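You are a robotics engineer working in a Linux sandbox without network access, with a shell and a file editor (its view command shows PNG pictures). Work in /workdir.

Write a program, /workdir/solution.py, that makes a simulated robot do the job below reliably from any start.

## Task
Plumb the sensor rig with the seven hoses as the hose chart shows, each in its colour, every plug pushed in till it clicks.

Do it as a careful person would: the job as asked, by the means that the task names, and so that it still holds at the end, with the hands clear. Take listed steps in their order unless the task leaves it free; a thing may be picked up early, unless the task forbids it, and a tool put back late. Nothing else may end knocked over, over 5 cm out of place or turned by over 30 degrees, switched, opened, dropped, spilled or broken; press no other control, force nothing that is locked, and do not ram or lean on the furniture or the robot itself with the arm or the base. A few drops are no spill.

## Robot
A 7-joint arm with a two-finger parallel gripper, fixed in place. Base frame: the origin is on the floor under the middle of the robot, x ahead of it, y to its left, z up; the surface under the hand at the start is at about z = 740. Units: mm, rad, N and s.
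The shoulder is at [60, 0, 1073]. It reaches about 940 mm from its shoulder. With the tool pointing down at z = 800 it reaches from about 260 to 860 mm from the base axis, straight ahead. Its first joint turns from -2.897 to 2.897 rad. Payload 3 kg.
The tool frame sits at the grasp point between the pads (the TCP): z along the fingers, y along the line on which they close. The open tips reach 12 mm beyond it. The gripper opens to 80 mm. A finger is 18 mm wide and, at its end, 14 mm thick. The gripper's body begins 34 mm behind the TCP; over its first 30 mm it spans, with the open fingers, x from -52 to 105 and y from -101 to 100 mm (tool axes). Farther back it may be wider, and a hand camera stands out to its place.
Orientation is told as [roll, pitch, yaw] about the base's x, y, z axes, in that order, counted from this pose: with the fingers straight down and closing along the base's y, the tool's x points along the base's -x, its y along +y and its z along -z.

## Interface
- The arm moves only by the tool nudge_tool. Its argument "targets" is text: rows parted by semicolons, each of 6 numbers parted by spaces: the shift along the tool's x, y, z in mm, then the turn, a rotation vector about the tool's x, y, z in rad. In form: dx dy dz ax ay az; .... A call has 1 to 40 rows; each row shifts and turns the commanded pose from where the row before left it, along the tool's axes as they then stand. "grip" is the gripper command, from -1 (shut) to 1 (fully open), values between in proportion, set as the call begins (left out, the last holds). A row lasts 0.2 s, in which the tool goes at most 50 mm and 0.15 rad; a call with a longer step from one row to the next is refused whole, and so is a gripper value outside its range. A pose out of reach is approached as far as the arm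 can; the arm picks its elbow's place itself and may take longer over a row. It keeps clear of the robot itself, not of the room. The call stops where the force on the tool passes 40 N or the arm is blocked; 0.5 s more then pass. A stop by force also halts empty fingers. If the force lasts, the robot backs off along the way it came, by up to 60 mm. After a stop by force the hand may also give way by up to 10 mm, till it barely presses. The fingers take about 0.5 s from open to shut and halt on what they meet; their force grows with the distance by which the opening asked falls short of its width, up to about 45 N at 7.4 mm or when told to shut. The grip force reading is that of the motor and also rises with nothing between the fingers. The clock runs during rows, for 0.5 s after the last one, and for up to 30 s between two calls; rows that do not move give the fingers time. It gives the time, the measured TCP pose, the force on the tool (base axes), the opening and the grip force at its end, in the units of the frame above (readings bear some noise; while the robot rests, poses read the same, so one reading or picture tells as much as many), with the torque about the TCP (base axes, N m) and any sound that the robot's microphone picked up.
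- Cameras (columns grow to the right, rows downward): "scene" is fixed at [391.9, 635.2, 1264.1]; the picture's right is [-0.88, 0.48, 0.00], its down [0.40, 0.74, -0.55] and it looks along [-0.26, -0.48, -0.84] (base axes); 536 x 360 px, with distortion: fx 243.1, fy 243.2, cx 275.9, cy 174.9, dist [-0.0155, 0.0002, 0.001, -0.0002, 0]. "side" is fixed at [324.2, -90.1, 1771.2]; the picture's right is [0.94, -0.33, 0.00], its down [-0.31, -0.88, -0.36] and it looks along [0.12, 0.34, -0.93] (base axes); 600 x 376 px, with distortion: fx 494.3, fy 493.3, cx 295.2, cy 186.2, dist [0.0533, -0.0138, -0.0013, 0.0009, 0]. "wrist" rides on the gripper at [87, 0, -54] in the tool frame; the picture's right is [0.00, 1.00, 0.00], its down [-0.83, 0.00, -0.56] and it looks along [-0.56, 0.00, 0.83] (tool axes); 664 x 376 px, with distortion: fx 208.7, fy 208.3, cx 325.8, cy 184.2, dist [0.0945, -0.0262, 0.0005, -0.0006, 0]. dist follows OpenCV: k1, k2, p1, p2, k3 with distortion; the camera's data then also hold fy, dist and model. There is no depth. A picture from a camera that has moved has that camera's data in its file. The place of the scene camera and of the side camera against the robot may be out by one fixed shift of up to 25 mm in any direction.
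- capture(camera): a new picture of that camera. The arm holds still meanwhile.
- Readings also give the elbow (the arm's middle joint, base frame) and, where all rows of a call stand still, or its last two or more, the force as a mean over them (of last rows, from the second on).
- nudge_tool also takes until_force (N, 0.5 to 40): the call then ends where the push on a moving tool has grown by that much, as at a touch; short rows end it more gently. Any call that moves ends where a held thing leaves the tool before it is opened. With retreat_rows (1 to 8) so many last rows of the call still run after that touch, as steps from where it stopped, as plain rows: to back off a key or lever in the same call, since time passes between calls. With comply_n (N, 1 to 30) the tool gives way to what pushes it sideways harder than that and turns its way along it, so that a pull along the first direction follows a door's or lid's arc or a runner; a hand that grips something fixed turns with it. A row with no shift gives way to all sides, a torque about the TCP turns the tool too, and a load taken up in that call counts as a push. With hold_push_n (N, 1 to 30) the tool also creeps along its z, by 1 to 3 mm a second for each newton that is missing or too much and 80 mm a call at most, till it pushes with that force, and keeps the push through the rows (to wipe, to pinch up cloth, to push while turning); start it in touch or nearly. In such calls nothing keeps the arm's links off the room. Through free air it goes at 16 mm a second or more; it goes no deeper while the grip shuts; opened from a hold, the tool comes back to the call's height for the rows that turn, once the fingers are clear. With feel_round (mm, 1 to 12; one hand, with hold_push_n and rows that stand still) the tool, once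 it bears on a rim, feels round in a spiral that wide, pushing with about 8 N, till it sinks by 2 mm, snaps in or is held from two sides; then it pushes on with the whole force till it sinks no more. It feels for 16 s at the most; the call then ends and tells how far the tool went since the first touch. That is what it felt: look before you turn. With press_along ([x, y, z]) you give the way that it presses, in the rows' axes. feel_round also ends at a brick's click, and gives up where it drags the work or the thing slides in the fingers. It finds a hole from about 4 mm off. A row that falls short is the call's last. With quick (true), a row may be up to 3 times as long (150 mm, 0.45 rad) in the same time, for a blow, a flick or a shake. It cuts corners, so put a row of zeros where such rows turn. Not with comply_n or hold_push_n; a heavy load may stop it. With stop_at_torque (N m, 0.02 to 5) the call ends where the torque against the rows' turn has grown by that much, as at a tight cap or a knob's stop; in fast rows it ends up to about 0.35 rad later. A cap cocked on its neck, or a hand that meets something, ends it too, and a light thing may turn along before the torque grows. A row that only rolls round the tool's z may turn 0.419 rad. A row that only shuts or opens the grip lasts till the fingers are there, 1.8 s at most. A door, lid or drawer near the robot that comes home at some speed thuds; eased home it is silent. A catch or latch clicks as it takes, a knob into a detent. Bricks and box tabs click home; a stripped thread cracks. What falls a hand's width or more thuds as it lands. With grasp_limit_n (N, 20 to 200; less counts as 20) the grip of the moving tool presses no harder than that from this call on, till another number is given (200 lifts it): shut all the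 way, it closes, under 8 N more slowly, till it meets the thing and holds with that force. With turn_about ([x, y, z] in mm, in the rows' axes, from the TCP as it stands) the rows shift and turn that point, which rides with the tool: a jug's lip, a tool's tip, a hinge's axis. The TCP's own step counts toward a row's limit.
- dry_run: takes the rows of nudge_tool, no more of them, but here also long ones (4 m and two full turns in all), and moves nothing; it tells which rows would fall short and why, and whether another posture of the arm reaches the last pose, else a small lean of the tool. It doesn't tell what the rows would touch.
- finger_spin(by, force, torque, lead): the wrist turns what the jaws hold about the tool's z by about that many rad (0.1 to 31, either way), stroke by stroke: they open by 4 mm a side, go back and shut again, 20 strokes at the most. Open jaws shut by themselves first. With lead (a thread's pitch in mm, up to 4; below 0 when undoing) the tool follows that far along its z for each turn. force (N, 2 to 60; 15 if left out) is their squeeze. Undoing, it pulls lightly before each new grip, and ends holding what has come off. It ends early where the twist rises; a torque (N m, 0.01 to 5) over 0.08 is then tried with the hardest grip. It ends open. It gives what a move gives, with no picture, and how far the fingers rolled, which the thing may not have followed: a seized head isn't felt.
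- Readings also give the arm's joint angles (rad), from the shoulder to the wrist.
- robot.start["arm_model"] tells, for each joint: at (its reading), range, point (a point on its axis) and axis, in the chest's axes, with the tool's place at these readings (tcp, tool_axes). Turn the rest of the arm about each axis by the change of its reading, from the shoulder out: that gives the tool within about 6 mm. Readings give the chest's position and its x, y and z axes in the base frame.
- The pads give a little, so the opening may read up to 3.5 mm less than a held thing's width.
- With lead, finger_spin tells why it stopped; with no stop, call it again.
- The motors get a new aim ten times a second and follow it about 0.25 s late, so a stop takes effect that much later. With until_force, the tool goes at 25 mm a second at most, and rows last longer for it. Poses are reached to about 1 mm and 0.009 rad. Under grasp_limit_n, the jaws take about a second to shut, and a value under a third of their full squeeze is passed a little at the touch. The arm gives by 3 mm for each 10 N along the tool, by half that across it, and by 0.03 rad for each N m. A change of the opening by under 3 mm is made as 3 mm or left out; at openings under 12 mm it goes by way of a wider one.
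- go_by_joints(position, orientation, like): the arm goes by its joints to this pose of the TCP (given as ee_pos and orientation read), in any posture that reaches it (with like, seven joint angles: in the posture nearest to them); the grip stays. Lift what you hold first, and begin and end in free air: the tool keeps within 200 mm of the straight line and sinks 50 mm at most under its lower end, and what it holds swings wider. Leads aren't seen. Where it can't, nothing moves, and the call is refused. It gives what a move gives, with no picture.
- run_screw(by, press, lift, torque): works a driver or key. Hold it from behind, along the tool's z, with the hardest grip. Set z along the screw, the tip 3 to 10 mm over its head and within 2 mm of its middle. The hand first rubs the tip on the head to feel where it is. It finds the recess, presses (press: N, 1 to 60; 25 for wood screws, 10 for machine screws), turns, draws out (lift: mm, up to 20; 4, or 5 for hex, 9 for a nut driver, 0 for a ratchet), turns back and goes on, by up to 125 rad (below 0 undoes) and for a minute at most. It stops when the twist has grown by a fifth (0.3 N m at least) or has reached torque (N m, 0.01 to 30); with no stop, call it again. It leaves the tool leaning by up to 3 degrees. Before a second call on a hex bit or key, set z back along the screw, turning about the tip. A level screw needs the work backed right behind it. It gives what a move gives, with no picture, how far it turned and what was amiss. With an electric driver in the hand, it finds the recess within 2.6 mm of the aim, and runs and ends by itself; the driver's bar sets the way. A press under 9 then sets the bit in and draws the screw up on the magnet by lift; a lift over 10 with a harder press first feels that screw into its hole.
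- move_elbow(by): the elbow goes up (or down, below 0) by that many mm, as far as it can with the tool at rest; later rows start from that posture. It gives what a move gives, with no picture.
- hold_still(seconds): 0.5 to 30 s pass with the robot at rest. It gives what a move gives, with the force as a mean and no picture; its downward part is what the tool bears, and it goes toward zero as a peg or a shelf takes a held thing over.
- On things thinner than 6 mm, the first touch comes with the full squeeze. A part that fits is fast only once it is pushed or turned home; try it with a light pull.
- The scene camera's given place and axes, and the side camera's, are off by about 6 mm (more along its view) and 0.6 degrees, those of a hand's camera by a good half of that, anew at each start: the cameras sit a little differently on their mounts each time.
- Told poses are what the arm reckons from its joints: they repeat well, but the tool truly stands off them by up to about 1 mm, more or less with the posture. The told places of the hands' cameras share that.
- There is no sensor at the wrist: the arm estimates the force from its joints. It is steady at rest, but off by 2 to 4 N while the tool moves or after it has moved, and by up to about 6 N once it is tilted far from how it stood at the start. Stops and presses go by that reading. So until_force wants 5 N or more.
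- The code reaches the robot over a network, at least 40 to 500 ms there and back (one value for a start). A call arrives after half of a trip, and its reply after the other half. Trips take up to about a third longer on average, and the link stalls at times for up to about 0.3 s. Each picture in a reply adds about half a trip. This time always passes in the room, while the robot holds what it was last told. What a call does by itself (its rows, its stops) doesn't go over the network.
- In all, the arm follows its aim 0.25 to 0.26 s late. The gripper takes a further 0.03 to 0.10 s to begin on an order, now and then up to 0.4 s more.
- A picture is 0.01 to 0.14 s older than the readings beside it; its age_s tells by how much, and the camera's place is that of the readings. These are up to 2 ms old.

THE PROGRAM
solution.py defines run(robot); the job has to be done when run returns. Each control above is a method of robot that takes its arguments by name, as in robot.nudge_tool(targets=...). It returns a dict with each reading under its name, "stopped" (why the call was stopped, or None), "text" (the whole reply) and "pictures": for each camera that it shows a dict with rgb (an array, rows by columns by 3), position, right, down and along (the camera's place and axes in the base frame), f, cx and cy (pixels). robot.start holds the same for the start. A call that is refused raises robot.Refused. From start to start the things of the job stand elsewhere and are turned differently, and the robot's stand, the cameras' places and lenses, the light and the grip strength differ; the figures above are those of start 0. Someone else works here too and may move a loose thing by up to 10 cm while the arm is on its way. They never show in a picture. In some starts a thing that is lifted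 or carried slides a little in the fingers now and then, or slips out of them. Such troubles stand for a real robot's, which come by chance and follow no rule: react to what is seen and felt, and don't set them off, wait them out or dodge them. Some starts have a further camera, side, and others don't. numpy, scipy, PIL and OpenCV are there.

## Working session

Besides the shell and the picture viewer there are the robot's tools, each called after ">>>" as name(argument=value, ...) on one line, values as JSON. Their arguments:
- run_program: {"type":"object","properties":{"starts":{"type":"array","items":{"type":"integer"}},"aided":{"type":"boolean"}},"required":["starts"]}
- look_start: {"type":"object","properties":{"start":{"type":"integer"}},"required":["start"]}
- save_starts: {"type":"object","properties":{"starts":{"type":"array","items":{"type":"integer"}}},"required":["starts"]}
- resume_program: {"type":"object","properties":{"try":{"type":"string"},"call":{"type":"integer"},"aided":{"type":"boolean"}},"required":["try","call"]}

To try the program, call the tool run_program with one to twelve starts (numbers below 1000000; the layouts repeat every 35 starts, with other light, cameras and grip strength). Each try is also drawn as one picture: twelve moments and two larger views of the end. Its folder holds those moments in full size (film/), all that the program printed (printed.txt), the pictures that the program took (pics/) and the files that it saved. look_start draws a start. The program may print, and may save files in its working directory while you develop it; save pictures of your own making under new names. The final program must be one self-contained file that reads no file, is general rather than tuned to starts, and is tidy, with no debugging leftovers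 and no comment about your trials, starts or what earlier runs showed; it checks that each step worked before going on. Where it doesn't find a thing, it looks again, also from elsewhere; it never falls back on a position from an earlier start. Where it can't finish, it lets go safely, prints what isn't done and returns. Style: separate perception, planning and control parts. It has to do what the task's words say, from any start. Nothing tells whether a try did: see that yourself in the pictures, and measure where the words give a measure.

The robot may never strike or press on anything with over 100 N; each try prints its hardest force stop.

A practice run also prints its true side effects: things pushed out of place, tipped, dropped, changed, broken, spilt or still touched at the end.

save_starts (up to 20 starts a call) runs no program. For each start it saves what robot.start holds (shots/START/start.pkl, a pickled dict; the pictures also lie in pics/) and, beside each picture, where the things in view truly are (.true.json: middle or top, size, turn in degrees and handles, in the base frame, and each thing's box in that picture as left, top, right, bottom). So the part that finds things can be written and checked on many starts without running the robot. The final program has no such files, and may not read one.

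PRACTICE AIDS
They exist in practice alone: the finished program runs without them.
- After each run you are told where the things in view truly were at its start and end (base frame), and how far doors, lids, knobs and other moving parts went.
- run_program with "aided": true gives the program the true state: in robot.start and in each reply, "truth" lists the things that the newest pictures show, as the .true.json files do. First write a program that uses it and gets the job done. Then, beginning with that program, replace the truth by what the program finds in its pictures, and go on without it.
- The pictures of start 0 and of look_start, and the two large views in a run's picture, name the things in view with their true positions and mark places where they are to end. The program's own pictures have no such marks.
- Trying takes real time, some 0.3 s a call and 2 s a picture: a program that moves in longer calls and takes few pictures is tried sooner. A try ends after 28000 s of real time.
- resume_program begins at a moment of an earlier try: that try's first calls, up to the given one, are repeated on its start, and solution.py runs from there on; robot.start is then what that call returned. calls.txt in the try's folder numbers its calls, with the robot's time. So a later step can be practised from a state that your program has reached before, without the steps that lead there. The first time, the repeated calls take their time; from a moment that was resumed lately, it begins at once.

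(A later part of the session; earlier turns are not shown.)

```bash
cd /workdir; cat src/a_head.py src/b_see.py
```

```text
"""Plumb the sensor rig with the seven hoses of the hose chart.

A lying plug is taken by its barrel with the hand leaning back over the hose. At its port the
slanted tip is pressed against the side of the port's post, which turns the plug upright between
the pads; then it is lifted into the hole and pushed home. The far end of the hose is laid out on
a free spot beside the rig, from where it is plugged in the same way.

Units are mm, rad and N, in the robot's base frame unless a name says otherwise.
"""
import itertools
from dataclasses import dataclass, replace

import cv2
import numpy as np
from scipy.optimize import brentq, least_squares, minimize
from scipy.spatial import ConvexHull
from scipy.spatial.transform import Rotation

# ======================================================================================
# The job and the shapes of its parts
# ======================================================================================

CHART = (("white", "FG"), ("white", "HV"), ("blue", "4A"), ("yellow", "2C"),
         ("red", "1B"), ("green", "3D"), ("white", "PE"))

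# The rig's frame: x to its back, y to its left, z up, with the origin on the bench under port V.
PORTS = {"1": (32, 38, 55), "2": (32, -38, 55), "3": (-32, 38, 55), "4": (-32, -38, 55),
         "V": (0, 0, 55), "A": (28, -119.3, 45), "B": (28, -175.4, 45),
         "C": (-30, -119.3, 45), "D": (-30, -175.4, 45), "P": (107.6, 46, 69),
         "E": (107.6, -26, 59), "F": (107.6, -74, 59), "G": (107.6, -136.2, 59),
         "H": (107.6, -184.3, 59)}
# Boxes of the rig as x from, x to, y from, y to, top.
BLOCKS = ((-81, 140, -217, 106, 12), (-65, 54, -62, 62, 40), (-65, 51, -200, -94, 30),
          (70, 127, -205, -115, 44), (70, 127, -93, -7, 44), (69, 128, 16, 92, 54),
          (-21, 5, 62, 106, 41))
POST_RADIUS = 7.6
BENCH_Z = 740.0
MAT = 8.0

# A plug is measured from the middle of its coloured barrel; its tip ends in a ball.
BARREL_RADIUS, BARREL_HALF, TIP, BALL = 6.5, 12.0, 22.0, 2.6
# The edges of one half of a plug seen from its side, from (along, across) to (along, across).
PLUG_EDGES = np.array([[(21.8, 0), (21, 1.7)], [(19, 2.6), (13.5, 2.6)], [(12.4, 0), (12.4, 2)], [(12.4, 3.8), (12.2, 5.6)],
                       [(11, 6.5), (4, 6.5)], [(3, 6.5), (-11, 6.5)], [(-12.2, 5.8), (-12.4, 4.5)],
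                       [(-12.4, 3), (-12.4, 0)], [(-13.5, 3.9), (-19, 3)], [(-20.2, 2), (-20.2, 0)]])

UP = np.array([0.0, 0.0, 1.0])
deg = np.radians


# ======================================================================================
# Geometry
# ======================================================================================

def unit(vector):
    return np.asarray(vector, float) / np.linalg.norm(vector)


def level(heading):
    """The level unit vector with this heading."""
    return np.array([np.cos(heading), np.sin(heading), 0.0])


def heading_of(vector):
    return np.arctan2(vector[1], vector[0])


def wrap(angle):
    return (angle + np.pi) % (2 * np.pi) - np.pi


def tool_axes(heading, tilt):
    """The tool's axes with the camera's side towards `heading` and lowered by `tilt`."""
    ahead = level(heading)
    x = ahead * np.cos(tilt) - UP * np.sin(tilt)
    z = -UP * np.cos(tilt) - ahead * np.sin(tilt)
    return np.column_stack([x, np.cross(z, x), z])


@dataclass
class Pose:
    """A pose of the tool whose fingers close along a level line."""
    position: np.ndarray
    heading: float
    tilt: float

    @property
    def axes(self):
        return tool_axes(self.heading, self.tilt)

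    def to_base(self, points):
        return points @ self.axes.T + self.position

    def to_tool(self, points):
        return (points - self.position) @ self.axes

    def shifted(self, shift):
        return replace(self, position=self.position + shift)

    def at_height(self, z):
        return self.shifted(UP * (z - self.position[2]))

    @staticmethod
    def placing(point_in_tool, point, heading, tilt):
        """The pose that brings a point of the tool to a point of the room."""
        return Pose(point - tool_axes(heading, tilt) @ point_in_tool, heading, tilt)


@dataclass
class Rig:
    origin: np.ndarray
    yaw: float

    @property
    def axes(self):
        return Rotation.from_euler("z", self.yaw).as_matrix()

    def to_base(self, points):
        return np.asarray(points, float) @ self.axes.T + self.origin

    def to_rig(self, points):
        return (np.asarray(points, float) - self.origin) @ self.axes

    def port(self, name):
        return self.to_base(PORTS[name])

    def floor(self, points):
        """The height of the bench or of the rig's blocks under points."""
        x, y, _ = np.moveaxis(self.to_rig(points), -1, 0)
        tops = [top * ((x > x0) & (x < x1) & (y > y0) & (y < y1)) for x0, x1, y0, y1, top in BLOCKS]
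        return self.origin[2] + np.max(tops, axis=0)


@dataclass
class Plug:
    """The middle of a plug's barrel and the direction of its tip."""
    centre: np.ndarray
    axis: np.ndarray


@dataclass
class Hold:
    """How a plug sits in the hand: the middle of its barrel in the tool's frame, and the angle
    by which the hand leans back over the hose from standing square on the plug."""
    centre: np.ndarray
    lean: float

    @property
    def axis(self):
        return np.array([np.cos(self.lean), 0.0, np.sin(self.lean)])

    @property
    def ball(self):
        return self.centre + (TIP - BALL) * self.axis

    @property
    def pivot(self):
        """The plug turns about the point where it leaves the pads at their rear edge."""
        return self.centre - self.axis * min(BARREL_HALF, (self.centre[0] + 8) / max(0.05, self.axis[0]))

    @property
    def sound(self):
        """Whether the barrel sticks out far enough to be plugged in, and is still held firmly."""
        return -1.5 < (self.centre - self.pivot) @ self.axis and self.centre @ self.axis < 17

    def turned_to(self, ball):
        """The hold after the plug has turned between the pads till its tip is at this point."""
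        way = ball - self.pivot
        turned = Hold(np.zeros(3), np.arctan2(way[2], way[0]))
        return replace(turned, centre=ball - turned.ball)

    def upright(self, tilt):
        """The hold after the plug has been turned to hang straight down from a hand with this tilt."""
        down = np.array([np.sin(tilt), 0.0, np.cos(tilt)])
        return self.turned_to(self.pivot + down * np.linalg.norm(self.ball - self.pivot))


def prism(profile, y_from, y_to):
    return np.array([(x, y, z) for x, z in profile for y in (y_from, y_to)], float)


def finger_corners(opening):
    """Corner points of the two fingers in the tool's frame."""
    half = opening / 2
    finger = np.vstack([prism([(-9, 12), (9, 12)], half, half + 14), prism([(-11, -34), (11, -34)], half, half + 36)])
    return [finger, finger * [1, -1, 1]]


HAND = (prism([(21, -34), (-21, -34), (32, -95), (-32, -95), (32, -126), (-32, -126)], -102, 102),
        prism([(-52, -45), (-20, -45), (-52, -95), (-20, -95)], -23, 23),
        prism([(97, -47), (77, -61), (90, -80), (110, -66)], -22, 22),
        prism([(90, -63), (93, -72), (28, -92), (30, -101)], -10, 10),
        np.array([55 * level(angle) + [0, 0, z] for angle in deg(np.arange(0, 360, 45)) for z in (-126, -320)]))
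PALM_EDGE = np.array([(x, y, z) for x, z in ((22, -33), (22, -45), (-21, -33)) for y in range(-100, 101, 10)], float)
SHOULDER = np.array([60.0, 0.0, 1073.0])
UPPER_ARM, FOREARM, WRIST = 327.0, 393.0, 207.0
WRIST_STOP = deg(135)   # the middle of the angles that the last joint cannot take
CAMERA, CAMERA_LOOKS = np.array([87.0, 0.0, -54.0]), np.array([-0.56, 0.0, 0.83])

# ======================================================================================
# Perception
# ======================================================================================

class View:
    """A picture with its camera.

    `error` is the camera's shift and turn on its mount, `gains` undo its colour cast, `pose` is that
    of the hand it rides on, and `covers` are the corner points of the hand's parts in front of it.
    """

    def __init__(self, picture, error=np.zeros(6), gains=np.ones(3), pose=None, covers=()):
        self.picture, self.gains, self.pose, self.covers = picture, gains, pose, covers
        self.rgb = picture["rgb"]
        self._likeness = {}
        u, _, vt = np.linalg.svd(np.column_stack([picture[k] for k in ("right", "down", "along")]))
        self.told_axes = u @ vt
        self.focal = np.array([picture["f"], picture.get("fy", picture["f"])])
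        self.middle = np.array([picture["cx"], picture["cy"]])
        self.lens = picture.get("dist", [0.0] * 5)
        self.correct(error)

    def correct(self, error):
        self.position = np.array(self.picture["position"], float) + self.told_axes @ error[:3]
        self.axes = self.told_axes @ Rotation.from_rotvec(error[3:]).as_matrix()

    def project(self, points):
        """Pixels of points (..., 3); what lies behind the camera lands far outside the picture."""
        local = (points - self.position) @ self.axes
        depth = np.maximum(local[..., 2], 1.0)
        x, y = local[..., 0] / depth, local[..., 1] / depth
        r2 = x * x + y * y
        k1, k2, p1, p2, k3 = self.lens[:5]
        gain = 1 + r2 * (k1 + r2 * (k2 + r2 * k3))
        pixels = np.stack([x * gain + 2 * p1 * x * y + p2 * (r2 + 2 * x * x),
                           y * gain + 2 * p2 * x * y + p1 * (r2 + 2 * y * y)], -1)
        pixels = pixels * self.focal + self.middle
        pixels[r2 > 3.3] = -1000.0
        return pixels

    def shows(self, points, border=0):
        pixels = self.project(points)
        size = np.array(self.rgb.shape[1::-1])
        return np.all((pixels >= border) & (pixels <= size - 1 - border), axis=-1)

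    def sample(self, image, points, outside=0.0):
        """Values of an image of this view at the pixels of points (..., 3)."""
        pixels = self.project(points).astype(np.float32)
        rows = pixels.reshape(-1, pixels.shape[-2], 2)
        values = cv2.remap(image, rows, None, cv2.INTER_LINEAR, borderValue=outside)
        return values.reshape(pixels.shape[:-1] + image.shape[2:])

    def likeness(self, colour):
        """An image that is about 1 higher on a hose of this colour than around it; NaN if covered."""
        if colour not in self._likeness:
            rgb = cv2.GaussianBlur(self.rgb * self.gains, (0, 0), 0.6).astype(np.float32)
            r, g, b = np.moveaxis(rgb / (rgb.max(-1, keepdims=True) + 10), -1, 0)
            if colour == "white":
                image = np.log(rgb.min(-1) + 25) / 0.35
            else:
                image = {"red": (r - g - (g - b).clip(0)) / 0.55, "yellow": (np.minimum(r, g) - b - 0.1) / 0.45,
                         "blue": (b - g - 0.04) / 0.4, "green": (g - np.maximum(r, b)) / 0.42}[colour].clip(0, 1.1)
            for corners in self.covers:
                pixels = self.project(self.pose.to_base(corners)).astype(np.int32)
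                cv2.fillConvexPoly(image, cv2.convexHull(pixels[pixels[:, 0] > -1000]), float("nan"))
            self._likeness[colour] = image
        return self._likeness[colour]

    def colour_at(self, colour, points):
        return self.sample(self.likeness(colour), points, np.nan)


def level_grid(centre, half_x, half_y, step):
    """Points (rows along y, columns along x, 3) of a level rectangle."""
    x, y = np.meshgrid(np.arange(-half_x, half_x + step / 2, step),
                       np.arange(-half_y, half_y + step / 2, step))
    return np.stack([x, y, np.zeros_like(x)], -1) + centre


def find_rig(view):
    """Search a view for the pattern of the orange port caps; gives (caps matched, rig)."""
    step, pad = 3.0, 80
    red, green, blue = np.moveaxis(view.rgb.astype(np.float32), -1, 0)
    orange = np.minimum(red - green, 2.5 * (green - blue) + 10).clip(0) / (red + green + blue + 40)
    grid = level_grid(np.array([540.0, 0.0, BENCH_Z]), 450, 750, step)
    caps = {}
    for height in {port[2] for port in PORTS.values()}:
        seen = cv2.GaussianBlur(view.sample(orange, grid + UP * height), (0, 0), 1.3)
        spots = cv2.GaussianBlur(cv2.morphologyEx(seen, cv2.MORPH_TOPHAT, np.ones((9, 9))), (0, 0), 1)
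        caps[height] = np.pad(((spots - 0.01) / 0.05).clip(0, 1), pad)
    rows, columns = grid.shape[:2]
    best = (0.0, None)
    for yaw in deg(np.arange(-180, 180, 2.0)):
        votes = np.zeros((rows, columns), np.float32)
        for x, y, height in Rig(np.zeros(3), yaw).to_base(list(PORTS.values())):
            row, column = round(y / step) + pad, round(x / step) + pad
            votes += caps[round(height, 1)][row:row + rows, column:column + columns]
        _, score, _, (column, row) = cv2.minMaxLoc(cv2.GaussianBlur(votes, (0, 0), 1))
        if score > best[0]:
            best = (score, Rig(grid[row, column], yaw))
    return best


def match_port(view, guess, reach):
    """Find an empty port's ring within `reach` of a guess; gives (likeness, place on its level)."""
    step, half = 0.4, 6.4
    if not view.shows(guess[None], 8)[0]:
        return 0.0, guess
    radius = np.linalg.norm(level_grid(np.zeros(3), half, half, step), axis=-1)
    ring = cv2.GaussianBlur((radius > 3.2).astype(np.float32), (0, 0), 1.3)
    warmth = view.rgb[..., 0].astype(np.float32) - view.rgb[..., 2]
    patch = view.sample(warmth, level_grid(guess, reach + half, reach + half, step))
    scores = cv2.matchTemplate(patch, ring, cv2.TM_CCOEFF_NORMED, mask=(radius < 6.2).astype(np.float32))
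    scores = np.nan_to_num(scores, posinf=0, neginf=0)
    _, score, _, (column, row) = cv2.minMaxLoc(scores)
    if min(row, column) == 0 or max(row, column) == len(scores) - 1:
        return 0.0, guess

    def peak(before, after):
        return 0.5 * (before - after) / min(before - 2 * score + after, -1e-6)

    x = column + peak(scores[row, column - 1], scores[row, column + 1])
    y = row + peak(scores[row - 1, column], scores[row + 1, column])
    return score, guess + np.array([x * step - reach, y * step - reach, 0.0])


def fit_rig(views, rig, error, free_camera, names=tuple(PORTS)):
    """Refine the rig's pose, and the camera's mounting if free, from the empty ports in the views.

    Gives (rig, camera error, number of sightings that agree).
    """
    values = np.r_[rig.origin, rig.yaw, error]
    first = values.copy()
    slack = np.r_[30, 30, 0.15, 0.2, 8, 8, 8, 0.02, 0.02, 0.02]
    if not free_camera:
        slack[2], slack[4:] = 0.01, slack[4:] * 1e-4
    agreeing = 0
    for reach in (16.0, 6.0, 4.0):
        sightings = []
        for view in views:
            view.correct(values[4:])
            found = {name: match_port(view, Rig(values[:3], values[3]).port(name), reach) for name in names}
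            found = {name: place for name, (score, place) in found.items() if score > 0.75}
            if found:
                pixels = view.project(np.array(list(found.values())))
                sightings.append((view, np.array([PORTS[name] for name in found]), pixels))
        if not sightings:
            return rig, error, 0

        def misfit(scaled):
            trial = first + scaled * slack
            misses = []
            for view, ports, pixels in sightings:
                view.correct(trial[4:])
                misses.append((view.project(Rig(trial[:3], trial[3]).to_base(ports)) - pixels).ravel())
            return np.r_[np.concatenate(misses), 0.4 * scaled]

        result = least_squares(misfit, (values - first) / slack, loss="soft_l1", f_scale=0.5)
        values = first + result.x * slack
        agreeing = int(np.sum(np.linalg.norm(result.fun[:-10].reshape(-1, 2), axis=1) < 1.5))
    return Rig(values[:3], values[3]), values[4:], agreeing


def colour_gains(views, rig):
    """The factors that make the top of the rig's grey block read neutral."""
    top = rig.to_base(level_grid(UP * BLOCKS[1][4], 50, 50, 5))
    pixels = np.concatenate([view.sample(view.rgb, top)[view.shows(top)] for view in views])
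    grey = np.median(pixels, axis=0)
    return grey.mean() / grey


def known_mean(values, axis=None, unknown=np.nan):
    """The mean of the values that are not NaN."""
    known = np.isfinite(values)
    count = known.sum(axis)
    return np.where(count > 0, np.where(known, values, 0).sum(axis) / np.maximum(count, 1), unknown)


def barrel_outline(plug, eye, grow):
    """Points on the outline of a barrel, enlarged by `grow`, as seen from `eye`.

    Gives four rows: the two sides, then the end at the tip and the end at the hose.
    """
    ray = unit(plug.centre - eye)
    side = unit(np.cross(plug.axis, ray))
    bulge = np.cross(plug.axis, side) * np.sign(plug.axis @ ray)
    along = np.outer(np.linspace(-9.5, 9.5, 6), plug.axis)
    angles = deg([-58, -48, -38, 38, 48, 58])
    radius, half = BARREL_RADIUS + grow, BARREL_HALF + grow
    end = half * plug.axis + radius * (np.outer(np.sin(angles), side) + np.outer(np.cos(angles), bulge))
    return plug.centre + np.stack([along + radius * side, along - radius * side, end, -end])


def outline_contrasts(view, colour, plug, width):
    """How much more of the colour lies inside than outside the four parts of a plug's outline."""
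    rings = np.stack([barrel_outline(plug, view.position, grow) for grow in (-width, width)])
    inner, outer = view.colour_at(colour, rings)
    return known_mean((inner - outer).clip(-0.5, 1.5), axis=1)


def outline_match(views, colour, plug, width):
    return known_mean(np.array([outline_contrasts(view, colour, plug, width) for view in views]), 0, 0.0).mean()


def barrel_score(views, colour, plug):
    """How well the views, which may disagree a little, show an evenly coloured barrel at this place."""
    slips = level_grid(np.zeros(3), 2.4, 2.4, 1.2).reshape(-1, 1, 3)
    scores = []
    for view in views:
        core, inside, around = (view.colour_at(colour, slips + barrel_outline(plug, view.position, grow).reshape(-1, 3))
                                for grow in (-5.5, -3, 2.5))
        inside = np.hstack([core, inside])
        seen = np.isfinite(inside).all(axis=1) & (np.isfinite(around).mean(axis=1) > 0.7)
        if seen.mean() > 0.5:
            dimmest, brightest = np.percentile(inside[seen], [15, 85], axis=1)
            set_off = np.minimum(1.0, dimmest - np.nanpercentile(around[seen], 75, axis=1))
            scores.append(np.max(set_off - (brightest - dimmest - 0.6).clip(0)))
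    return float(np.mean(scores)) if scores else 0.0


def hose_behind(views, colour, plug):
    """How clearly a hose leaves the end of the plug that is taken for its rear; middling if that is hidden."""
    scores = []
    for view in views:
        side = unit(np.cross(plug.axis, plug.centre - view.position))
        behind = plug.centre - np.outer([24, 27, 30, 33, 36], plug.axis)
        fan = view.colour_at(colour, behind[:, None] + np.outer(np.arange(-9, 9.1, 1.5), side))
        scores.append(known_mean(fan[:, 2:-2].max(axis=1) - np.median(fan, axis=1)))
    return known_mean(np.array(scores), unknown=0.5)


def fit_plug(views, colour, guess, rests_at=None, widths=(2.2, 1.2)):
    """Fit a plug to its outlines in the views, lying flat at the height `rests_at` if that is given."""
    def plug_at(values):
        rise, z = (0.0, rests_at) if rests_at is not None else (values[3] / 12, values[4])
        return Plug(np.r_[values[:2], z], level(values[2] / 12) * np.cos(rise) + UP * np.sin(rise))

    values = np.r_[guess.centre[:2], 12 * heading_of(guess.axis), 12 * np.arcsin(guess.axis[2]), guess.centre[2]]
    values = values[:3 if rests_at is not None else 5]
    for width in widths:
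        simplex = values + np.vstack([np.zeros(len(values)), np.eye(len(values)) * max(width, 0.8)])
        options = {"initial_simplex": simplex, "xatol": 0.06 * width, "fatol": 0.002 * width ** 2}
        values = minimize(lambda trial: -outline_match(views, colour, plug_at(trial), width), values,
                          method="Nelder-Mead", options=options).x
    return plug_at(values)


def barrel_kernels(angle, step):
    """Averaging kernels for three strips inside a flat barrel and four strips around it."""
    grid = level_grid(np.zeros(3), 20, 20, step)
    along, across = grid @ level(angle), grid @ level(angle + np.pi / 2)

    def strip(along_at, along_half, across_at, across_half):
        weights = ((along_half - np.abs(along - along_at)) / step + 0.5).clip(0, 1)
        weights *= ((across_half - np.abs(across - across_at)) / step + 0.5).clip(0, 1)
        return (weights / weights.sum()).astype(np.float32)

    return ([strip(0, 9, offset, 1.5) for offset in (-3.7, 0, 3.7)],
            [strip(0, 9, offset, 1.5) for offset in (-10, 10)]
            + [(strip(end, 2, -6, 1.5) + strip(end, 2, 6, 1.5)) / 2 for end in (-17.5, 17.5)])


def barrel_guesses(views, colour, rig, centre, reach, heights):
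    """Rough places of barrels around a point, the likeliest first."""
    step = 2.0
    angles = deg(np.arange(0, 180, 15))
    kernels = [barrel_kernels(angle, step) for angle in angles]
    grid = level_grid(centre * [1, 1, 0], reach + 20, reach + 20, step)
    scores = np.zeros((len(heights), len(angles)) + grid.shape[:2], np.float32)
    for i, height in enumerate(heights):
        maps = [view.colour_at(colour, grid + UP * height) for view in views]
        seen = [cv2.erode(np.isfinite(m).astype(np.uint8), np.ones((11, 11)), borderValue=0) for m in maps]
        for image, valid in zip(maps, seen):
            image = np.nan_to_num(image, nan=float(known_mean(image, unknown=0.0)))
            for j, (inside, around) in enumerate(kernels):
                contrast = (np.min([cv2.filter2D(image, -1, kernel) for kernel in inside], axis=0)
                            - np.max([cv2.filter2D(image, -1, kernel) for kernel in around], axis=0))
                scores[i, j] += contrast.clip(-0.3, 1) * valid
        scores[i] /= np.maximum(np.sum(seen, axis=0), 1 if len(heights) < 3 else 2)
        scores[i][:, rig.floor(grid) > height - 3] = 0
    best = scores.max(axis=(0, 1))
    guesses = []
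    while len(guesses) < 10:
        _, score, _, (column, row) = cv2.minMaxLoc(best)
        if score < 0.25:
            break
        i, j = np.unravel_index(scores[:, :, row, column].argmax(), scores.shape[:2])
        guesses.append(Plug(grid[row, column] + UP * heights[i], level(angles[j])))
        cv2.circle(best, (column, row), 6, 0.0, -1)
    return guesses


def rest_plug(views, colour, guess, rig):
    """Fit a loose plug; one that is about level with the bench or a mat is taken to lie flat on it."""
    heights = rig.origin[2] + BARREL_RADIUS + np.array([0.0, MAT])
    if guess.centre[2] > heights[1] + 1:
        guess = fit_plug(views, colour, guess)
        if guess.centre[2] > heights[1] + 6:
            return guess
    return max((fit_plug(views, colour, guess, height) for height in heights),
               key=lambda plug: outline_match(views, colour, plug, 1.2))


def measure_plug(close, distant, colour, guess, rig, as_supplied):
    """Fit a plug in close views from its side and from above; once moved, its hose may prop up its rear."""
    rough = rest_plug(distant + close, colour, guess, rig)
    plug = fit_plug(close, colour, rough, widths=(2.2, 1.2, 0.8, 0.5))
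    if outline_match(close[:1], colour, plug, 1.2) < 0.35:
        plug = rough
    rise, on_mat = np.degrees(np.arcsin(plug.axis[2])), rig.origin[2] + MAT + BARREL_RADIUS
    if as_supplied or (-5 < rise < 8 and plug.centre[2] < on_mat + 4):
        plug = fit_plug(close[1:], colour, plug, plug.centre[2] if abs(rise) < 14 else on_mat)
    return plug


def is_plug(views, colour, plug, rig):
    """Whether a fitted barrel is a loose plug; much else is white, so a white one has to show its hose."""
    return (barrel_score(views, colour, plug) > 0.6 and abs(plug.axis[2]) < 0.85
            and -4 < plug.centre[2] - BARREL_RADIUS - rig.floor(plug.centre) < 40
            and (colour != "white" or hose_behind(views, colour, plug) > 0.45))


def loose_plugs(views, colour, rig, centre, reach, on_rig):
    """The plugs of a colour that lie within `reach` of a point."""
    heights = rig.origin[2] + BARREL_RADIUS + MAT * np.arange(9 if on_rig else 2)
    plugs = []
    for guess in barrel_guesses(views, colour, rig, centre, reach, heights):
        if all(np.linalg.norm(guess.centre - other.centre) > 18 for other in plugs):
            plug = rest_plug(views, colour, guess, rig)
            plug = max(plug, replace(plug, axis=-plug.axis), key=lambda facing: hose_behind(views, colour, facing))
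            if is_plug(views, colour, plug, rig) and all(np.linalg.norm(plug.centre - other.centre) > 14 for other in plugs):
                plugs.append(plug)
    return plugs


def held_match(view, hold, offsets):
    """How well a view shows the held plug when that is shifted by offsets (along, across).

    In the hand's shade a plug may be darker or lighter than what is behind it, so any step in
    colour counts for an edge; steps along the barrel count against it.
    """
    image = cv2.GaussianBlur(np.log(view.rgb.astype(np.float32) + 15), (0, 0), 0.8)

    def colours(points):
        places = hold.centre + (offsets[:, None] + points.reshape(-1, 2)) @ np.array([hold.axis, [0, 1, 0]])
        return view.sample(image, view.pose.to_base(places)).reshape(len(offsets), *points.shape[:2], 3)

    def strength(steps):
        return np.tanh(np.linalg.norm(steps, axis=-1) / 0.5).reshape(len(offsets), -1).mean(axis=1)

    ends = np.array([PLUG_EDGES, PLUG_EDGES * [1, -1]]).reshape(-1, 2, 2)
    way = ends[:, 1:] - ends[:, :1]
    normals = 0.6 * way[..., ::-1] * [1, -1] / np.linalg.norm(way, axis=-1, keepdims=True)
    edges = ends[:, :1] + way * np.linspace(0, 1, 5)[:, None]
    barrel = colours(level_grid(np.zeros(3), 10, 4, 2)[..., :2])
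    return strength((colours(edges + normals) - colours(edges - normals)).mean(axis=2)) - 0.7 * strength(np.diff(barrel, axis=2))


def fit_held(views, hold):
    """Find how far a held plug has slid along its axis, and its place across it; gives (score, hold)."""
    best = np.zeros(2)
    for reach, step in (((21, 2.5), 0.5), ((0.6, 0.6), 0.1)):
        offsets = best + level_grid(np.zeros(3), *reach, step).reshape(-1, 3)[:, :2]
        scores = np.mean([held_match(view, hold, offsets) for view in views], axis=0)
        scores -= 0.04 * np.tanh((offsets[:, 0] / 6) ** 2)
        best = offsets[scores.argmax()]
    return float(scores.max()), replace(hold, centre=hold.centre + best[0] * hold.axis + [0, best[1], 0])
```

```bash
cd /workdir; cat src/c_plan.py src/d_arm.py
```

```text
# ======================================================================================
# Planning
# ======================================================================================

OPENING = 27.0          # wide enough for a barrel, narrow enough to pass beside the next one
TRAVEL_Z = 925.0        # above the arches of the plugged hoses
FREE_Z = 975.0          # no plugged hose can be pulled up so far
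HANGING_Z = 1080.0      # a held hose hangs free of the bench
CROSSING_Z = 1200.0     # it hangs free of the rig and its hoses
HOSE_REACH = 255.0      # how far the ends of a hose can be drawn apart without pulling on a port
LAY_DISTANCE = 220.0    # from a port to where the far plug of its hose is laid
FULL_STRETCH = 700.0    # from the shoulder to the wrist
LEAST_LEAN = deg(29)    # of a hold that can be swung upright in a port

# What stands around the rig, in its frame: the chart that leans behind it and a bin on its right.
CHART_FACE = np.array([(160 + 0.36 * z, y, z) for y in range(-330, 221, 15) for z in range(0, 311, 15)])
BIN = level_grid(np.array([120.0, -620.0, 130.0]), 120, 120, 20).reshape(-1, 3)


def ring(centre, radius):
    return np.array([centre + radius * level(angle) for angle in deg(np.arange(0, 360, 45))])


def distance_to_segments(point, segments):
    """The level distance from a point to the nearest of some segments."""
    distances = [np.inf]
    for start, end in segments:
        way, offset = (end - start)[:2], (point - start)[:2]
        distances.append(np.linalg.norm(offset - way * np.clip(offset @ way / (way @ way), 0, 1)))
    return min(distances)


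def hose_span(plug):
    """The stretch that a plug and its half of a folded hose take up on a mat."""
    return plug.centre + TIP * plug.axis, plug.centre - 160 * plug.axis


class Obstacles:
    """Points on everything rigid that the hand could meet."""

    def __init__(self, rig, seated, lying, mats):
        tops = [np.stack(np.meshgrid(np.linspace(x0, x1, (x1 - x0) // 8), np.linspace(y0, y1, (y1 - y0) // 8), top), -1)
                for x0, x1, y0, y1, top in BLOCKS]
        beside_mats = mats.outside(rig.to_base(CHART_FACE * [0, 1, 0] + CHART_FACE[0] * [1, 0, 0])) > 130
        points = [rig.to_base(part.reshape(-1, 3)) for part in tops + [CHART_FACE[beside_mats], BIN]]
        points += [ring(rig.port(name), 8) for name in PORTS]
        points += [ring(rig.port(name) + UP * height, radius)
                   for name in seated for height, radius in ((12, 6.5), (24, 6.5), (33, 3))]
        for plug in lying:
            side = unit(np.cross(plug.axis, UP))
            points.append([plug.centre + along * plug.axis + BARREL_RADIUS * out
                           for along in (-12, -4, 4, 12) for out in (side, UP, -side)])
        self.points = np.concatenate(points)
        self.ground = rig.origin[2] + MAT
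        self._planes = {}

    def clearance(self, pose, opening):
        """How far the hand stays from everything; the fingers, which have to go close, get 4 mm extra."""
        if opening not in self._planes:
            self._planes[opening] = [np.unique(ConvexHull(part).equations.round(6), axis=0)
                                     for part in finger_corners(opening) + list(HAND)]
        near = pose.to_tool(self.points[np.linalg.norm(self.points - pose.position, axis=1) < 340])
        gaps = [(near @ planes[:, :3].T + planes[:, 3]).max(axis=1).min(initial=99) for planes in self._planes[opening]]
        above_ground = pose.to_base(np.concatenate(HAND))[:, 2].min() - self.ground + MAT
        return min(gaps[0] + 4, gaps[1] + 4, above_ground, *gaps[2:])


def crowding(clearance):
    return 3 * max(0.0, 9 - clearance)


def stretch(position, axes):
    """How far the wrist is from the shoulder with the tool at this place."""
    way = position - WRIST * axes[:, 2] - SHOULDER
    along = way @ axes[:, 2]
    return np.hypot(along, np.sqrt(max(0.0, way @ way - along ** 2)) - 88)


def wrist_angle(pose):
    """About where the last joint stands at a pose, with the elbow up."""
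    axes = pose.axes
    way = pose.position - WRIST * axes[:, 2] - SHOULDER
    length = np.clip(stretch(pose.position, axes), 100, FOREARM + UPPER_ARM - 5)
    dip = np.arccos((FOREARM ** 2 + length ** 2 - UPPER_ARM ** 2) / (2 * FOREARM * length)) - np.arcsin(unit(way)[2])
    x, y, _ = (level(heading_of(way)) * np.cos(dip) - UP * np.sin(dip)) @ axes
    return WRIST_STOP - np.pi + wrap(np.arctan2(y, -x) - WRIST_STOP + np.pi)


def near_wrist_stop(pose):
    """A cost that grows as a pose nears the angles that the last joint cannot take."""
    margin = abs(np.degrees(wrap(wrist_angle(pose) - WRIST_STOP)))
    return max(0.0, 35 - margin) + 4 * max(0.0, 24 - margin)


def unwound(pose, wrist=None):
    """A pose's heading, counted so that turning between two of them avoids the wrist's stop."""
    by_wrist = heading_of(pose.position) + np.pi - (wrist_angle(pose) if wrist is None else wrist)
    return by_wrist + wrap(pose.heading - by_wrist)


def overreach(pose):
    """A cost that grows as the arm has to stretch for a pose."""
    length = stretch(pose.position, pose.axes)
    return 0.5 * max(0.0, length - 650) + 5 * max(0.0, length - FULL_STRETCH)


def leaned_into_reach(position, axes):
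    """The tool's axes, leaned away from the shoulder as far as it takes to reach a place."""
    if stretch(position, axes) <= FULL_STRETCH + 5:
        return axes
    outward = unit(position - SHOULDER)
    hinge, most = unit(np.cross(axes[:, 2], outward)), max(0.0, np.arccos(axes[:, 2] @ outward) - deg(25))

    def leaned(angle):
        return Rotation.from_rotvec(angle * hinge).as_matrix() @ axes

    def excess(angle):
        return stretch(position, leaned(angle)) - FULL_STRETCH - 5

    return leaned(most if excess(most) > 0 else brentq(excess, 0, most))


def viewing(point, heading, tilt, distance):
    """The pose from which the hand's camera looks at a point."""
    return Pose.placing(CAMERA + CAMERA_LOOKS * distance, point, heading, tilt)


def lying_hold(lean):
    """The hold on a lying plug, with the fingertips just clear of the ground."""
    axis, down = np.array([np.cos(lean), 0, np.sin(lean)]), np.array([-np.sin(lean), 0, np.cos(lean)])
    depth = 12 * np.cos(lean) + 9 * abs(np.sin(lean)) - BARREL_RADIUS + 1
    return Hold(5 * max(0.0, lean / deg(45)) * axis + depth * down, lean)


def grasp(plug, lean, skew=0.0):
    """The pose that takes a lying plug, and the hold it gives."""
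    hold = lying_hold(lean)
    return Pose.placing(hold.centre, plug.centre, heading_of(plug.axis) + skew, -lean - np.arcsin(plug.axis[2])), hold


def ground_gap(plug, pose):
    """How far the fingertips of a grasp are above the ground that the plug rests on."""
    sine, cosine = abs(plug.axis[2]), np.linalg.norm(plug.axis[:2])
    ground = plug.centre[2] - max(BARREL_HALF * sine + BARREL_RADIUS * cosine, (TIP - BALL) * sine + BALL)
    return pose.to_base(finger_corners(OPENING)[0])[:, 2].min() - ground


def plan_grasps(plug, obstacles):
    """The free ways to take a plug as (cost, pose, hold), the best first."""
    options = []
    for lean, skew in itertools.product((45, 40, 35, 30, 15, 0, -15), (0, 10, -10, 20, -20)):
        pose, hold = grasp(plug, deg(lean), deg(skew))
        clearance = obstacles.clearance(pose, OPENING)
        if clearance > 1 and abs(pose.tilt) < deg(55) and stretch(pose.position, pose.axes) < FULL_STRETCH - 3:
            cost = 45 - lean + 100 * (hold.lean < LEAST_LEAN) + 0.9 * abs(skew) + crowding(clearance + 4)
            options.append((cost + overreach(pose) + 0.2 * near_wrist_stop(pose), pose, hold))
    return sorted(options, key=lambda option: option[0])


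def side_looks(pose, obstacles):
    """Poses beside a grasp from which the camera sees whether the plug lies flat, the freest first."""
    left = level(pose.heading + np.pi / 2)
    looks = [pose.shifted(UP * height + left * side) for height, side in ((70, 110), (70, -110), (120, 130), (120, -130))]
    room = [min(obstacles.clearance(look, OPENING), 60) - 0.3 * look.position[2] for look in looks]
    return [looks[i] for i in np.argsort(room)[::-1] if obstacles.clearance(looks[i], OPENING) > 15]


def firm_hold(tilt):
    """The hold on a plug that stands upright well inside the pads of a hand with this tilt."""
    return Hold(np.array([-2.0, 0.0, 11.5]), np.pi / 2 - tilt)


@dataclass
class Insertion:
    """The poses with the slanted tip just short of the port's post, with the plug turned upright
    against the post, with the plug home, and with the plug home in a firm hold."""
    at_post: Pose
    turned: Pose
    home: Pose
    firm: Pose

    @staticmethod
    def into(port, hold, heading, tilt):
        upright = hold.upright(tilt)
        touching = port - (POST_RADIUS + BALL) * level(heading) - 3.5 * UP
        return Insertion(Pose.placing(hold.ball, touching - 4.5 * level(heading), heading, tilt),
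                         Pose.placing(upright.ball, touching, heading, tilt),
                         Pose.placing(upright.centre, port + UP * BARREL_HALF, heading, tilt),
                         Pose.placing(firm_hold(tilt).centre, port + UP * BARREL_HALF, heading, tilt))


def insertions(port, hold, obstacles):
    """The free ways to plug into a port as (cost, insertion)."""
    options = []
    for heading, tilt in itertools.product(deg(np.arange(0, 360, 10)), (10, 15, 20, 25, 30)):
        insertion = Insertion.into(port, hold, heading, deg(tilt))
        clearance = obstacles.clearance(insertion.home, 22.0)
        if clearance > 1 and stretch(insertion.home.position, insertion.home.axes) < FULL_STRETCH - 8:
            clearance = min(clearance, obstacles.clearance(insertion.at_post, 12.0) + 2,
                            obstacles.clearance(insertion.firm, 22.0) + 1)
            if clearance > 1:
                options.append((1.2 * abs(tilt - 21) + crowding(clearance) + near_wrist_stop(insertion.home), insertion))
    return options


def off_line(heading, trailing):
    """By how many degrees a hand with this heading is turned from having the hose trail behind it."""
    return np.degrees(wrap(heading - trailing - np.pi))


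def dragging(heading, trailing, curl):
    """A cost for how much plugging in with this heading drags at a far plug that is laid towards `trailing`.

    A hose keeps the curl that it was supplied with; a turn against the curl does little harm.
    """
    turn = off_line(heading, trailing)
    with_curl = np.maximum(0, turn * curl - 15) if curl else 0.6 * np.maximum(0, abs(turn) - 30)
    return 0.1 * abs(turn) + with_curl + 0.7 * np.maximum(0, abs(turn) - 80)


def over_the_hoses(goal, hold, anchor):
    """The pose above a goal that is as high over the other hoses as the held one allows."""
    if anchor is None:
        return goal.at_height(TRAVEL_Z - 15)
    span = goal.to_base(hold.centre - 25 * hold.axis) - anchor - 34 * UP
    rise = np.sqrt(max(0.0, HOSE_REACH ** 2 - span[:2] @ span[:2])) - span[2]
    return goal.at_height(np.clip(goal.position[2] + rise, TRAVEL_Z - 15, FREE_Z + 15))


def hemmed_in(plug, obstacles, spare):
    """A cost that grows as a lying plug has less room among the spare hoses and rigid things."""
    spans = [hose_span(other) for other in spare]
    room = min(distance_to_segments(plug.centre + along * plug.axis, spans) for along in (-30, 10, 50))
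    steep, shallow = (grasp(plug, deg(lean))[0] for lean in (35, 45))
    return (3 * max(0.0, 50 - room) + 0.2 * max(0.0, 100 - room)
            + crowding(obstacles.clearance(steep.shifted(-10 * plug.axis), OPENING))
            + 0.3 * crowding(obstacles.clearance(shallow, OPENING)))


class Mats:
    """The parts of the two mats that the hoses took up: flat ground to lay plugs on."""

    def __init__(self, rig, plugs):
        self.height = rig.origin[2] + MAT + BARREL_RADIUS
        self.edges = []
        for on_left in (True, False):
            side = [plug for plug in plugs if (rig.to_rig(plug.centre)[1] > 0) == on_left]
            if side:
                behind = -unit(sum(plug.axis * np.sign(plug.axis @ (rig.origin - plug.centre)) for plug in side))
                corners = np.concatenate([ring(plug.centre + way * behind, 10) for plug in side for way in (0, 140)])
                self.edges.append(ConvexHull(corners[:, :2]).equations)
        if not self.edges:
            raise Trouble("no hoses were found")

    def outside(self, points):
        """How far points lie off the mats."""
        return np.min([(points[..., :2] @ edges[:, :2].T + edges[:, 2]).max(axis=-1) for edges in self.edges], axis=0)

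    def cost_of_lying(self, centre, heading, obstacles, spare):
        """How hard it would be to take up a plug that is laid down here, and that plug.

        The hose may spring aside as it is let go, so the places to its left and right count too.
        """
        plug, *sprung = (Plug(np.r_[(centre + 55 * side * level(heading + np.pi / 2))[:2], self.height],
                              level(heading + side * deg(25))) for side in (0, 1, -1))
        cost = 2 * max(0.0, self.outside(centre) + 15)
        if cost < 150:
            steep, shallow = (grasp(plug, deg(lean))[0] for lean in (35, 45))
            cost += hemmed_in(plug, obstacles, spare) + 0.4 * near_wrist_stop(steep) + overreach(shallow)
        if cost > 150:
            return 150 + cost, plug
        return cost + 0.3 * sum(min(150, hemmed_in(other, obstacles, spare)) for other in sprung), plug


def plan_lay_out(rig, ways_in, taken, curl, mats, obstacles, spare):
    """Choose the port to be plugged first and where the far plug of the hose is laid meanwhile.

    `ways_in` holds the insertions for each of the hose's two ports. Gives (cost, port, far plug).
    """
    options = []
    for name, other in itertools.permutations(ways_in):
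        port, second = rig.port(name), rig.port(other)
        costs, headings = np.array([(cost, way.home.heading) for cost, way in ways_in[name]] or [(500, 0)]).T
        for heading in deg(np.arange(0, 360, 3)):
            cost, plug = mats.cost_of_lying(port + LAY_DISTANCE * level(heading), heading, obstacles, spare)
            line = port + np.outer(np.arange(0, LAY_DISTANCE, 10), level(heading))
            twist = abs(unwound(Pose(second, heading_of(second - port), 0)) - unwound(Pose(plug.centre, heading, 0)))
            effort = (40 * np.mean(rig.floor(line) > rig.origin[2]) + 12 * twist
                      + 0.02 * np.linalg.norm(plug.centre - taken.centre))
            options.append((cost + effort + np.min(costs + dragging(headings, heading, curl)), name, plug))
    return min(options, key=lambda option: option[0])


def plan_set_down(plug, anchor, mats, obstacles, spare):
    """A handier place for an awkward plug, near where it lay and, if plugged, within its hose's reach."""
    options = []
    for heading in deg(np.arange(0, 360, 10)):
        if anchor is None:
            places = [(plug.centre + distance * level(heading), heading_of(plug.axis) + deg(turn))
                      for distance in (50, 100, 150, 200, 260) for turn in (-90, -45, 0, 45, 90)]
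        else:
            places = [(anchor + distance * level(heading), heading) for distance in (180, 200, 220)]
        for centre, facing in places:
            cost, place = mats.cost_of_lying(centre, facing, obstacles, spare)
            effort = 0.05 * np.linalg.norm(place.centre - plug.centre) + 4 * (1 - place.axis @ plug.axis)
            options.append((cost + effort, place))
    return min(options, key=lambda option: option[0])[1]


def facing_rig(plug, rig):
    return plug.axis @ unit(rig.origin - plug.centre)


def has_twin(plug, plugs, rig):
    """Whether a plug still lies as supplied: beside the other end of its hose, facing the rig."""
    return facing_rig(plug, rig) > 0.3 and any(
        other is not plug and other.axis @ plug.axis > 0.85 and np.linalg.norm(other.centre - plug.centre) < 60
        for other in plugs)


def curl_of(plug, plugs):
    """1 or -1 if the other end of a plug's hose lies alongside on its left or right, else 0."""
    for other in plugs:
        if other.axis @ plug.axis > 0.85 and 20 < np.linalg.norm(other.centre - plug.centre) < 45:
            return np.sign(np.cross(plug.axis, other.centre - plug.centre)[2])
    return 0


# ======================================================================================
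# Control
# ======================================================================================

# Ways to shed a hose from the hand: ahead and left in mm, tilt and turn in degrees.
ESCAPES = ((-40, 0, 15, 0), (-40, 0, 15, 0), (0, 50, 0, -30), (0, -100, 0, 60), (60, 50, -30, -30),
           (50, 0, -30, 0), (-30, 50, 30, 45), (-30, -100, 30, -90), (0, 50, -30, 45), (0, 0, 0, 0))


class Trouble(Exception):
    """A step that did not work out."""


class Arm:
    """The robot's controls in terms of poses."""

    def __init__(self, robot):
        self.robot = robot
        self.reading = robot.start
        self.aim = self.pose.position
        self.clicked = False
        self.popped = False

    def note(self, reply):
        """Keep a reply's readings and sounds."""
        if "ee_pos" in reply and "orientation" in reply:
            self.reading = reply
        self.clicked |= "snap" in str(reply.get("heard"))
        self.popped |= "pop" in str(reply.get("heard"))
        return reply

    @property
    def axes(self):
        return Rotation.from_euler("xyz", self.reading["orientation"]).as_matrix() @ np.diag([-1.0, 1.0, -1.0])

    @property
    def pose(self):
        axes = self.axes
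        return Pose(np.array(self.reading["ee_pos"], float),
                    np.arctan2(axes[0, 1], -axes[1, 1]), np.arctan2(-axes[2, 0], -axes[2, 2]))

    @property
    def force(self):
        return np.array(self.reading.get("mean force") or self.reading["force"], float)

    @property
    def width(self):
        return self.reading["grip_width"]

    @property
    def wound_heading(self):
        """The hand's heading, counted on as the wrist has turned."""
        return unwound(self.pose, self.reading["joint angles"][6])

    def _rows(self, poses, step, turn):
        """Rows that lead through the poses in steps of at most `step` and `turn`."""
        rows, position, axes = [], self.aim, self.axes
        start = np.r_[position, self.wound_heading, self.pose.tilt]
        for pose in poses:
            turning = wrap(pose.heading - start[3])
            if abs(turning) > deg(10) or near_wrist_stop(pose) == 0:
                turning = unwound(pose) - start[3]
            change = np.r_[pose.position - start[:3], turning, pose.tilt - start[4]]
            count = int(max(1, np.ceil(np.linalg.norm(change[:3]) / step), np.ceil(np.linalg.norm(change[3:]) / turn)))
            for stage in start + np.outer(np.arange(1, count + 1) / count, change):
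                way = stage[:3] - position
                twist = Rotation.from_matrix(axes.T @ leaned_into_reach(stage[:3], tool_axes(*stage[3:]))).as_rotvec()
                parts = int(np.linalg.norm(twist) / (1.05 * turn)) + 1
                for _ in range(parts):
                    rows.append(np.r_[axes.T @ way, twist] / parts)
                    axes = axes @ Rotation.from_rotvec(twist / parts).as_matrix()
                position = stage[:3]
            start = start + change
        return rows

    @staticmethod
    def _text(rows):
        return "; ".join(" ".join("%.5f" % value for value in row) for row in rows)

    def _send(self, rows, end, **options):
        """Run rows that end at the position `end`; tells whether all of them ran."""
        for first in range(0, len(rows), 40):
            if self.note(self.robot.nudge_tool(targets=self._text(rows[first:first + 40]), **options))["stopped"]:
                self.aim = self.pose.position
                return False
        self.aim = end
        return True

    def reaches(self, *poses):
        if stretch(poses[-1].position, poses[-1].axes) > FULL_STRETCH + 5:
            return False
        return "every row is in reach" in self.robot.dry_run(targets=self._text(self._rows(poses, 250, 0.7)[:40]))

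    def feel(self, *poses, speed=20.0, force=7.0, **options):
        """Move slowly through poses; tells whether something was touched on the way."""
        return not self._send(self._rows(poses, speed * 0.2, 0.05), poses[-1].position, until_force=force, **options)

    def move(self, *poses, speed=240.0, **options):
        """Move through free air."""
        ran = self._send(self._rows(poses, speed * 0.2, 0.14), poses[-1].position, **options)
        miss = self.pose.position - self.aim
        self.aim = self.aim + miss * (1.0 if np.linalg.norm(miss) > 3 else 0.4)
        wanted = leaned_into_reach(poses[-1].position, poses[-1].axes)
        if not ran or np.linalg.norm(miss) > 12 or (self.axes * wanted).sum() < 2.98:
            raise Trouble(self.reading["stopped"] or "a pose was out of reach")

    def shift(self, *shifts, rest=0, **options):
        """Shift the commanded pose by one vector a row, then stand still for `rest` rows."""
        rows = [np.r_[self.axes.T @ shift, 0, 0, 0] for shift in shifts] + [np.zeros(6)] * rest
        return self._send(rows, self.aim + np.sum(shifts, axis=0), **options)

    def rock(self, turn, point, shift):
        """Turn the hand about a point of the room while shifting it; tells whether nothing stopped it."""
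        row = np.r_[self.axes.T @ shift, self.axes.T @ turn] / 3
        return self._send([row] * 3, self.aim + shift + np.cross(turn, self.aim - point),
                          turn_about=self.pose.to_tool(point).tolist())

    def grip(self, opening, **options):
        self.shift(rest=1, grip=opening / 40 - 1, **options)

    def unfold(self):
        """Bring the arm by its joints back into an easy posture, high over the bench."""
        bearing = heading_of(self.pose.position)
        posture = [bearing, -0.25, 0.0, 2.4, 0.0, 1.0, -0.8]
        for radius, height in ((450, HANGING_Z), (520, HANGING_Z + 60), (400, HANGING_Z - 40)):
            try:
                self.note(self.robot.go_by_joints(position=(radius * level(bearing) + UP * height).tolist(),
                                                  orientation=[0.0, 0.0, float(wrap(bearing + 0.8))], like=posture))
                break
            except self.robot.Refused:
                continue
        self.aim = self.pose.position

    @property
    def skew(self):
        """How far the shoulder has turned away from the hand."""
        return abs(wrap(self.reading["joint angles"][0] - heading_of(self.pose.position - WRIST * self.axes[:, 2] - SHOULDER)))

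    def raise_elbow(self):
        """The elbow wanders off to a side as the hand turns, which brings joints to their stops."""
        if self.skew > 0.35:
            self.note(self.robot.move_elbow(by=250))

    def withdraw(self):
        """Rise from among the hoses, backing out from under any that has caught on the hand."""
        for ahead, left, tilt, turn in ESCAPES:
            here = self.pose
            if here.position[2] > FREE_Z - 10 or not self.feel(here.at_height(FREE_Z), speed=25, force=9):
                return
            here = self.pose.shifted(UP * -10)
            aside = here.shifted(ahead * level(here.heading) + left * level(here.heading + np.pi / 2))
            self.feel(here, replace(aside, heading=here.heading + deg(turn), tilt=np.clip(here.tilt + deg(tilt), -0.8, 0.9)), speed=25)
        raise Trouble("the hand is caught in the hoses")

    def over(self, pose):
        """The way to a pose above the hoses: straight up from here if need be, then across."""
        here = self.pose
        rise = [here.at_height(TRAVEL_Z)] if here.position[2] < TRAVEL_Z - 10 else []
        return rise + [pose.at_height(max(TRAVEL_Z, pose.position[2]))]


class Eye:
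    """The hand's camera."""

    def __init__(self, arm):
        self.arm = arm
        self.error = np.zeros(6)
        self.gains = np.ones(3)

    def look(self):
        picture = self.arm.note(self.arm.robot.capture(camera="wrist"))["pictures"]["wrist"]
        return View(picture, self.error, self.gains, self.arm.pose, finger_corners(self.arm.width) + [PALM_EDGE])

    def look_from(self, *choices):
        """A view from the first of some poses that is in reach."""
        for pose in choices:
            way = self.arm.over(pose)
            if self.arm.reaches(*way):
                self.arm.move(*way)
                return self.look()
        raise Trouble("no place to look from is in reach")

    def look_over(self, point, offsets, turn=0.0):
        """Views of a point from the robot's side, the hand offset (outward, sideways) for each."""
        outward = heading_of(point)
        return [self.look_from(*[
            viewing(point + (out - back) * level(outward) + side * level(outward + np.pi / 2),
                    outward + np.pi + turn + deg(twist), deg(-12), 280)
            for twist in (0, 45, -45) for back in (0, 60, 120, 200, 280)]) for out, side in offsets]
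```

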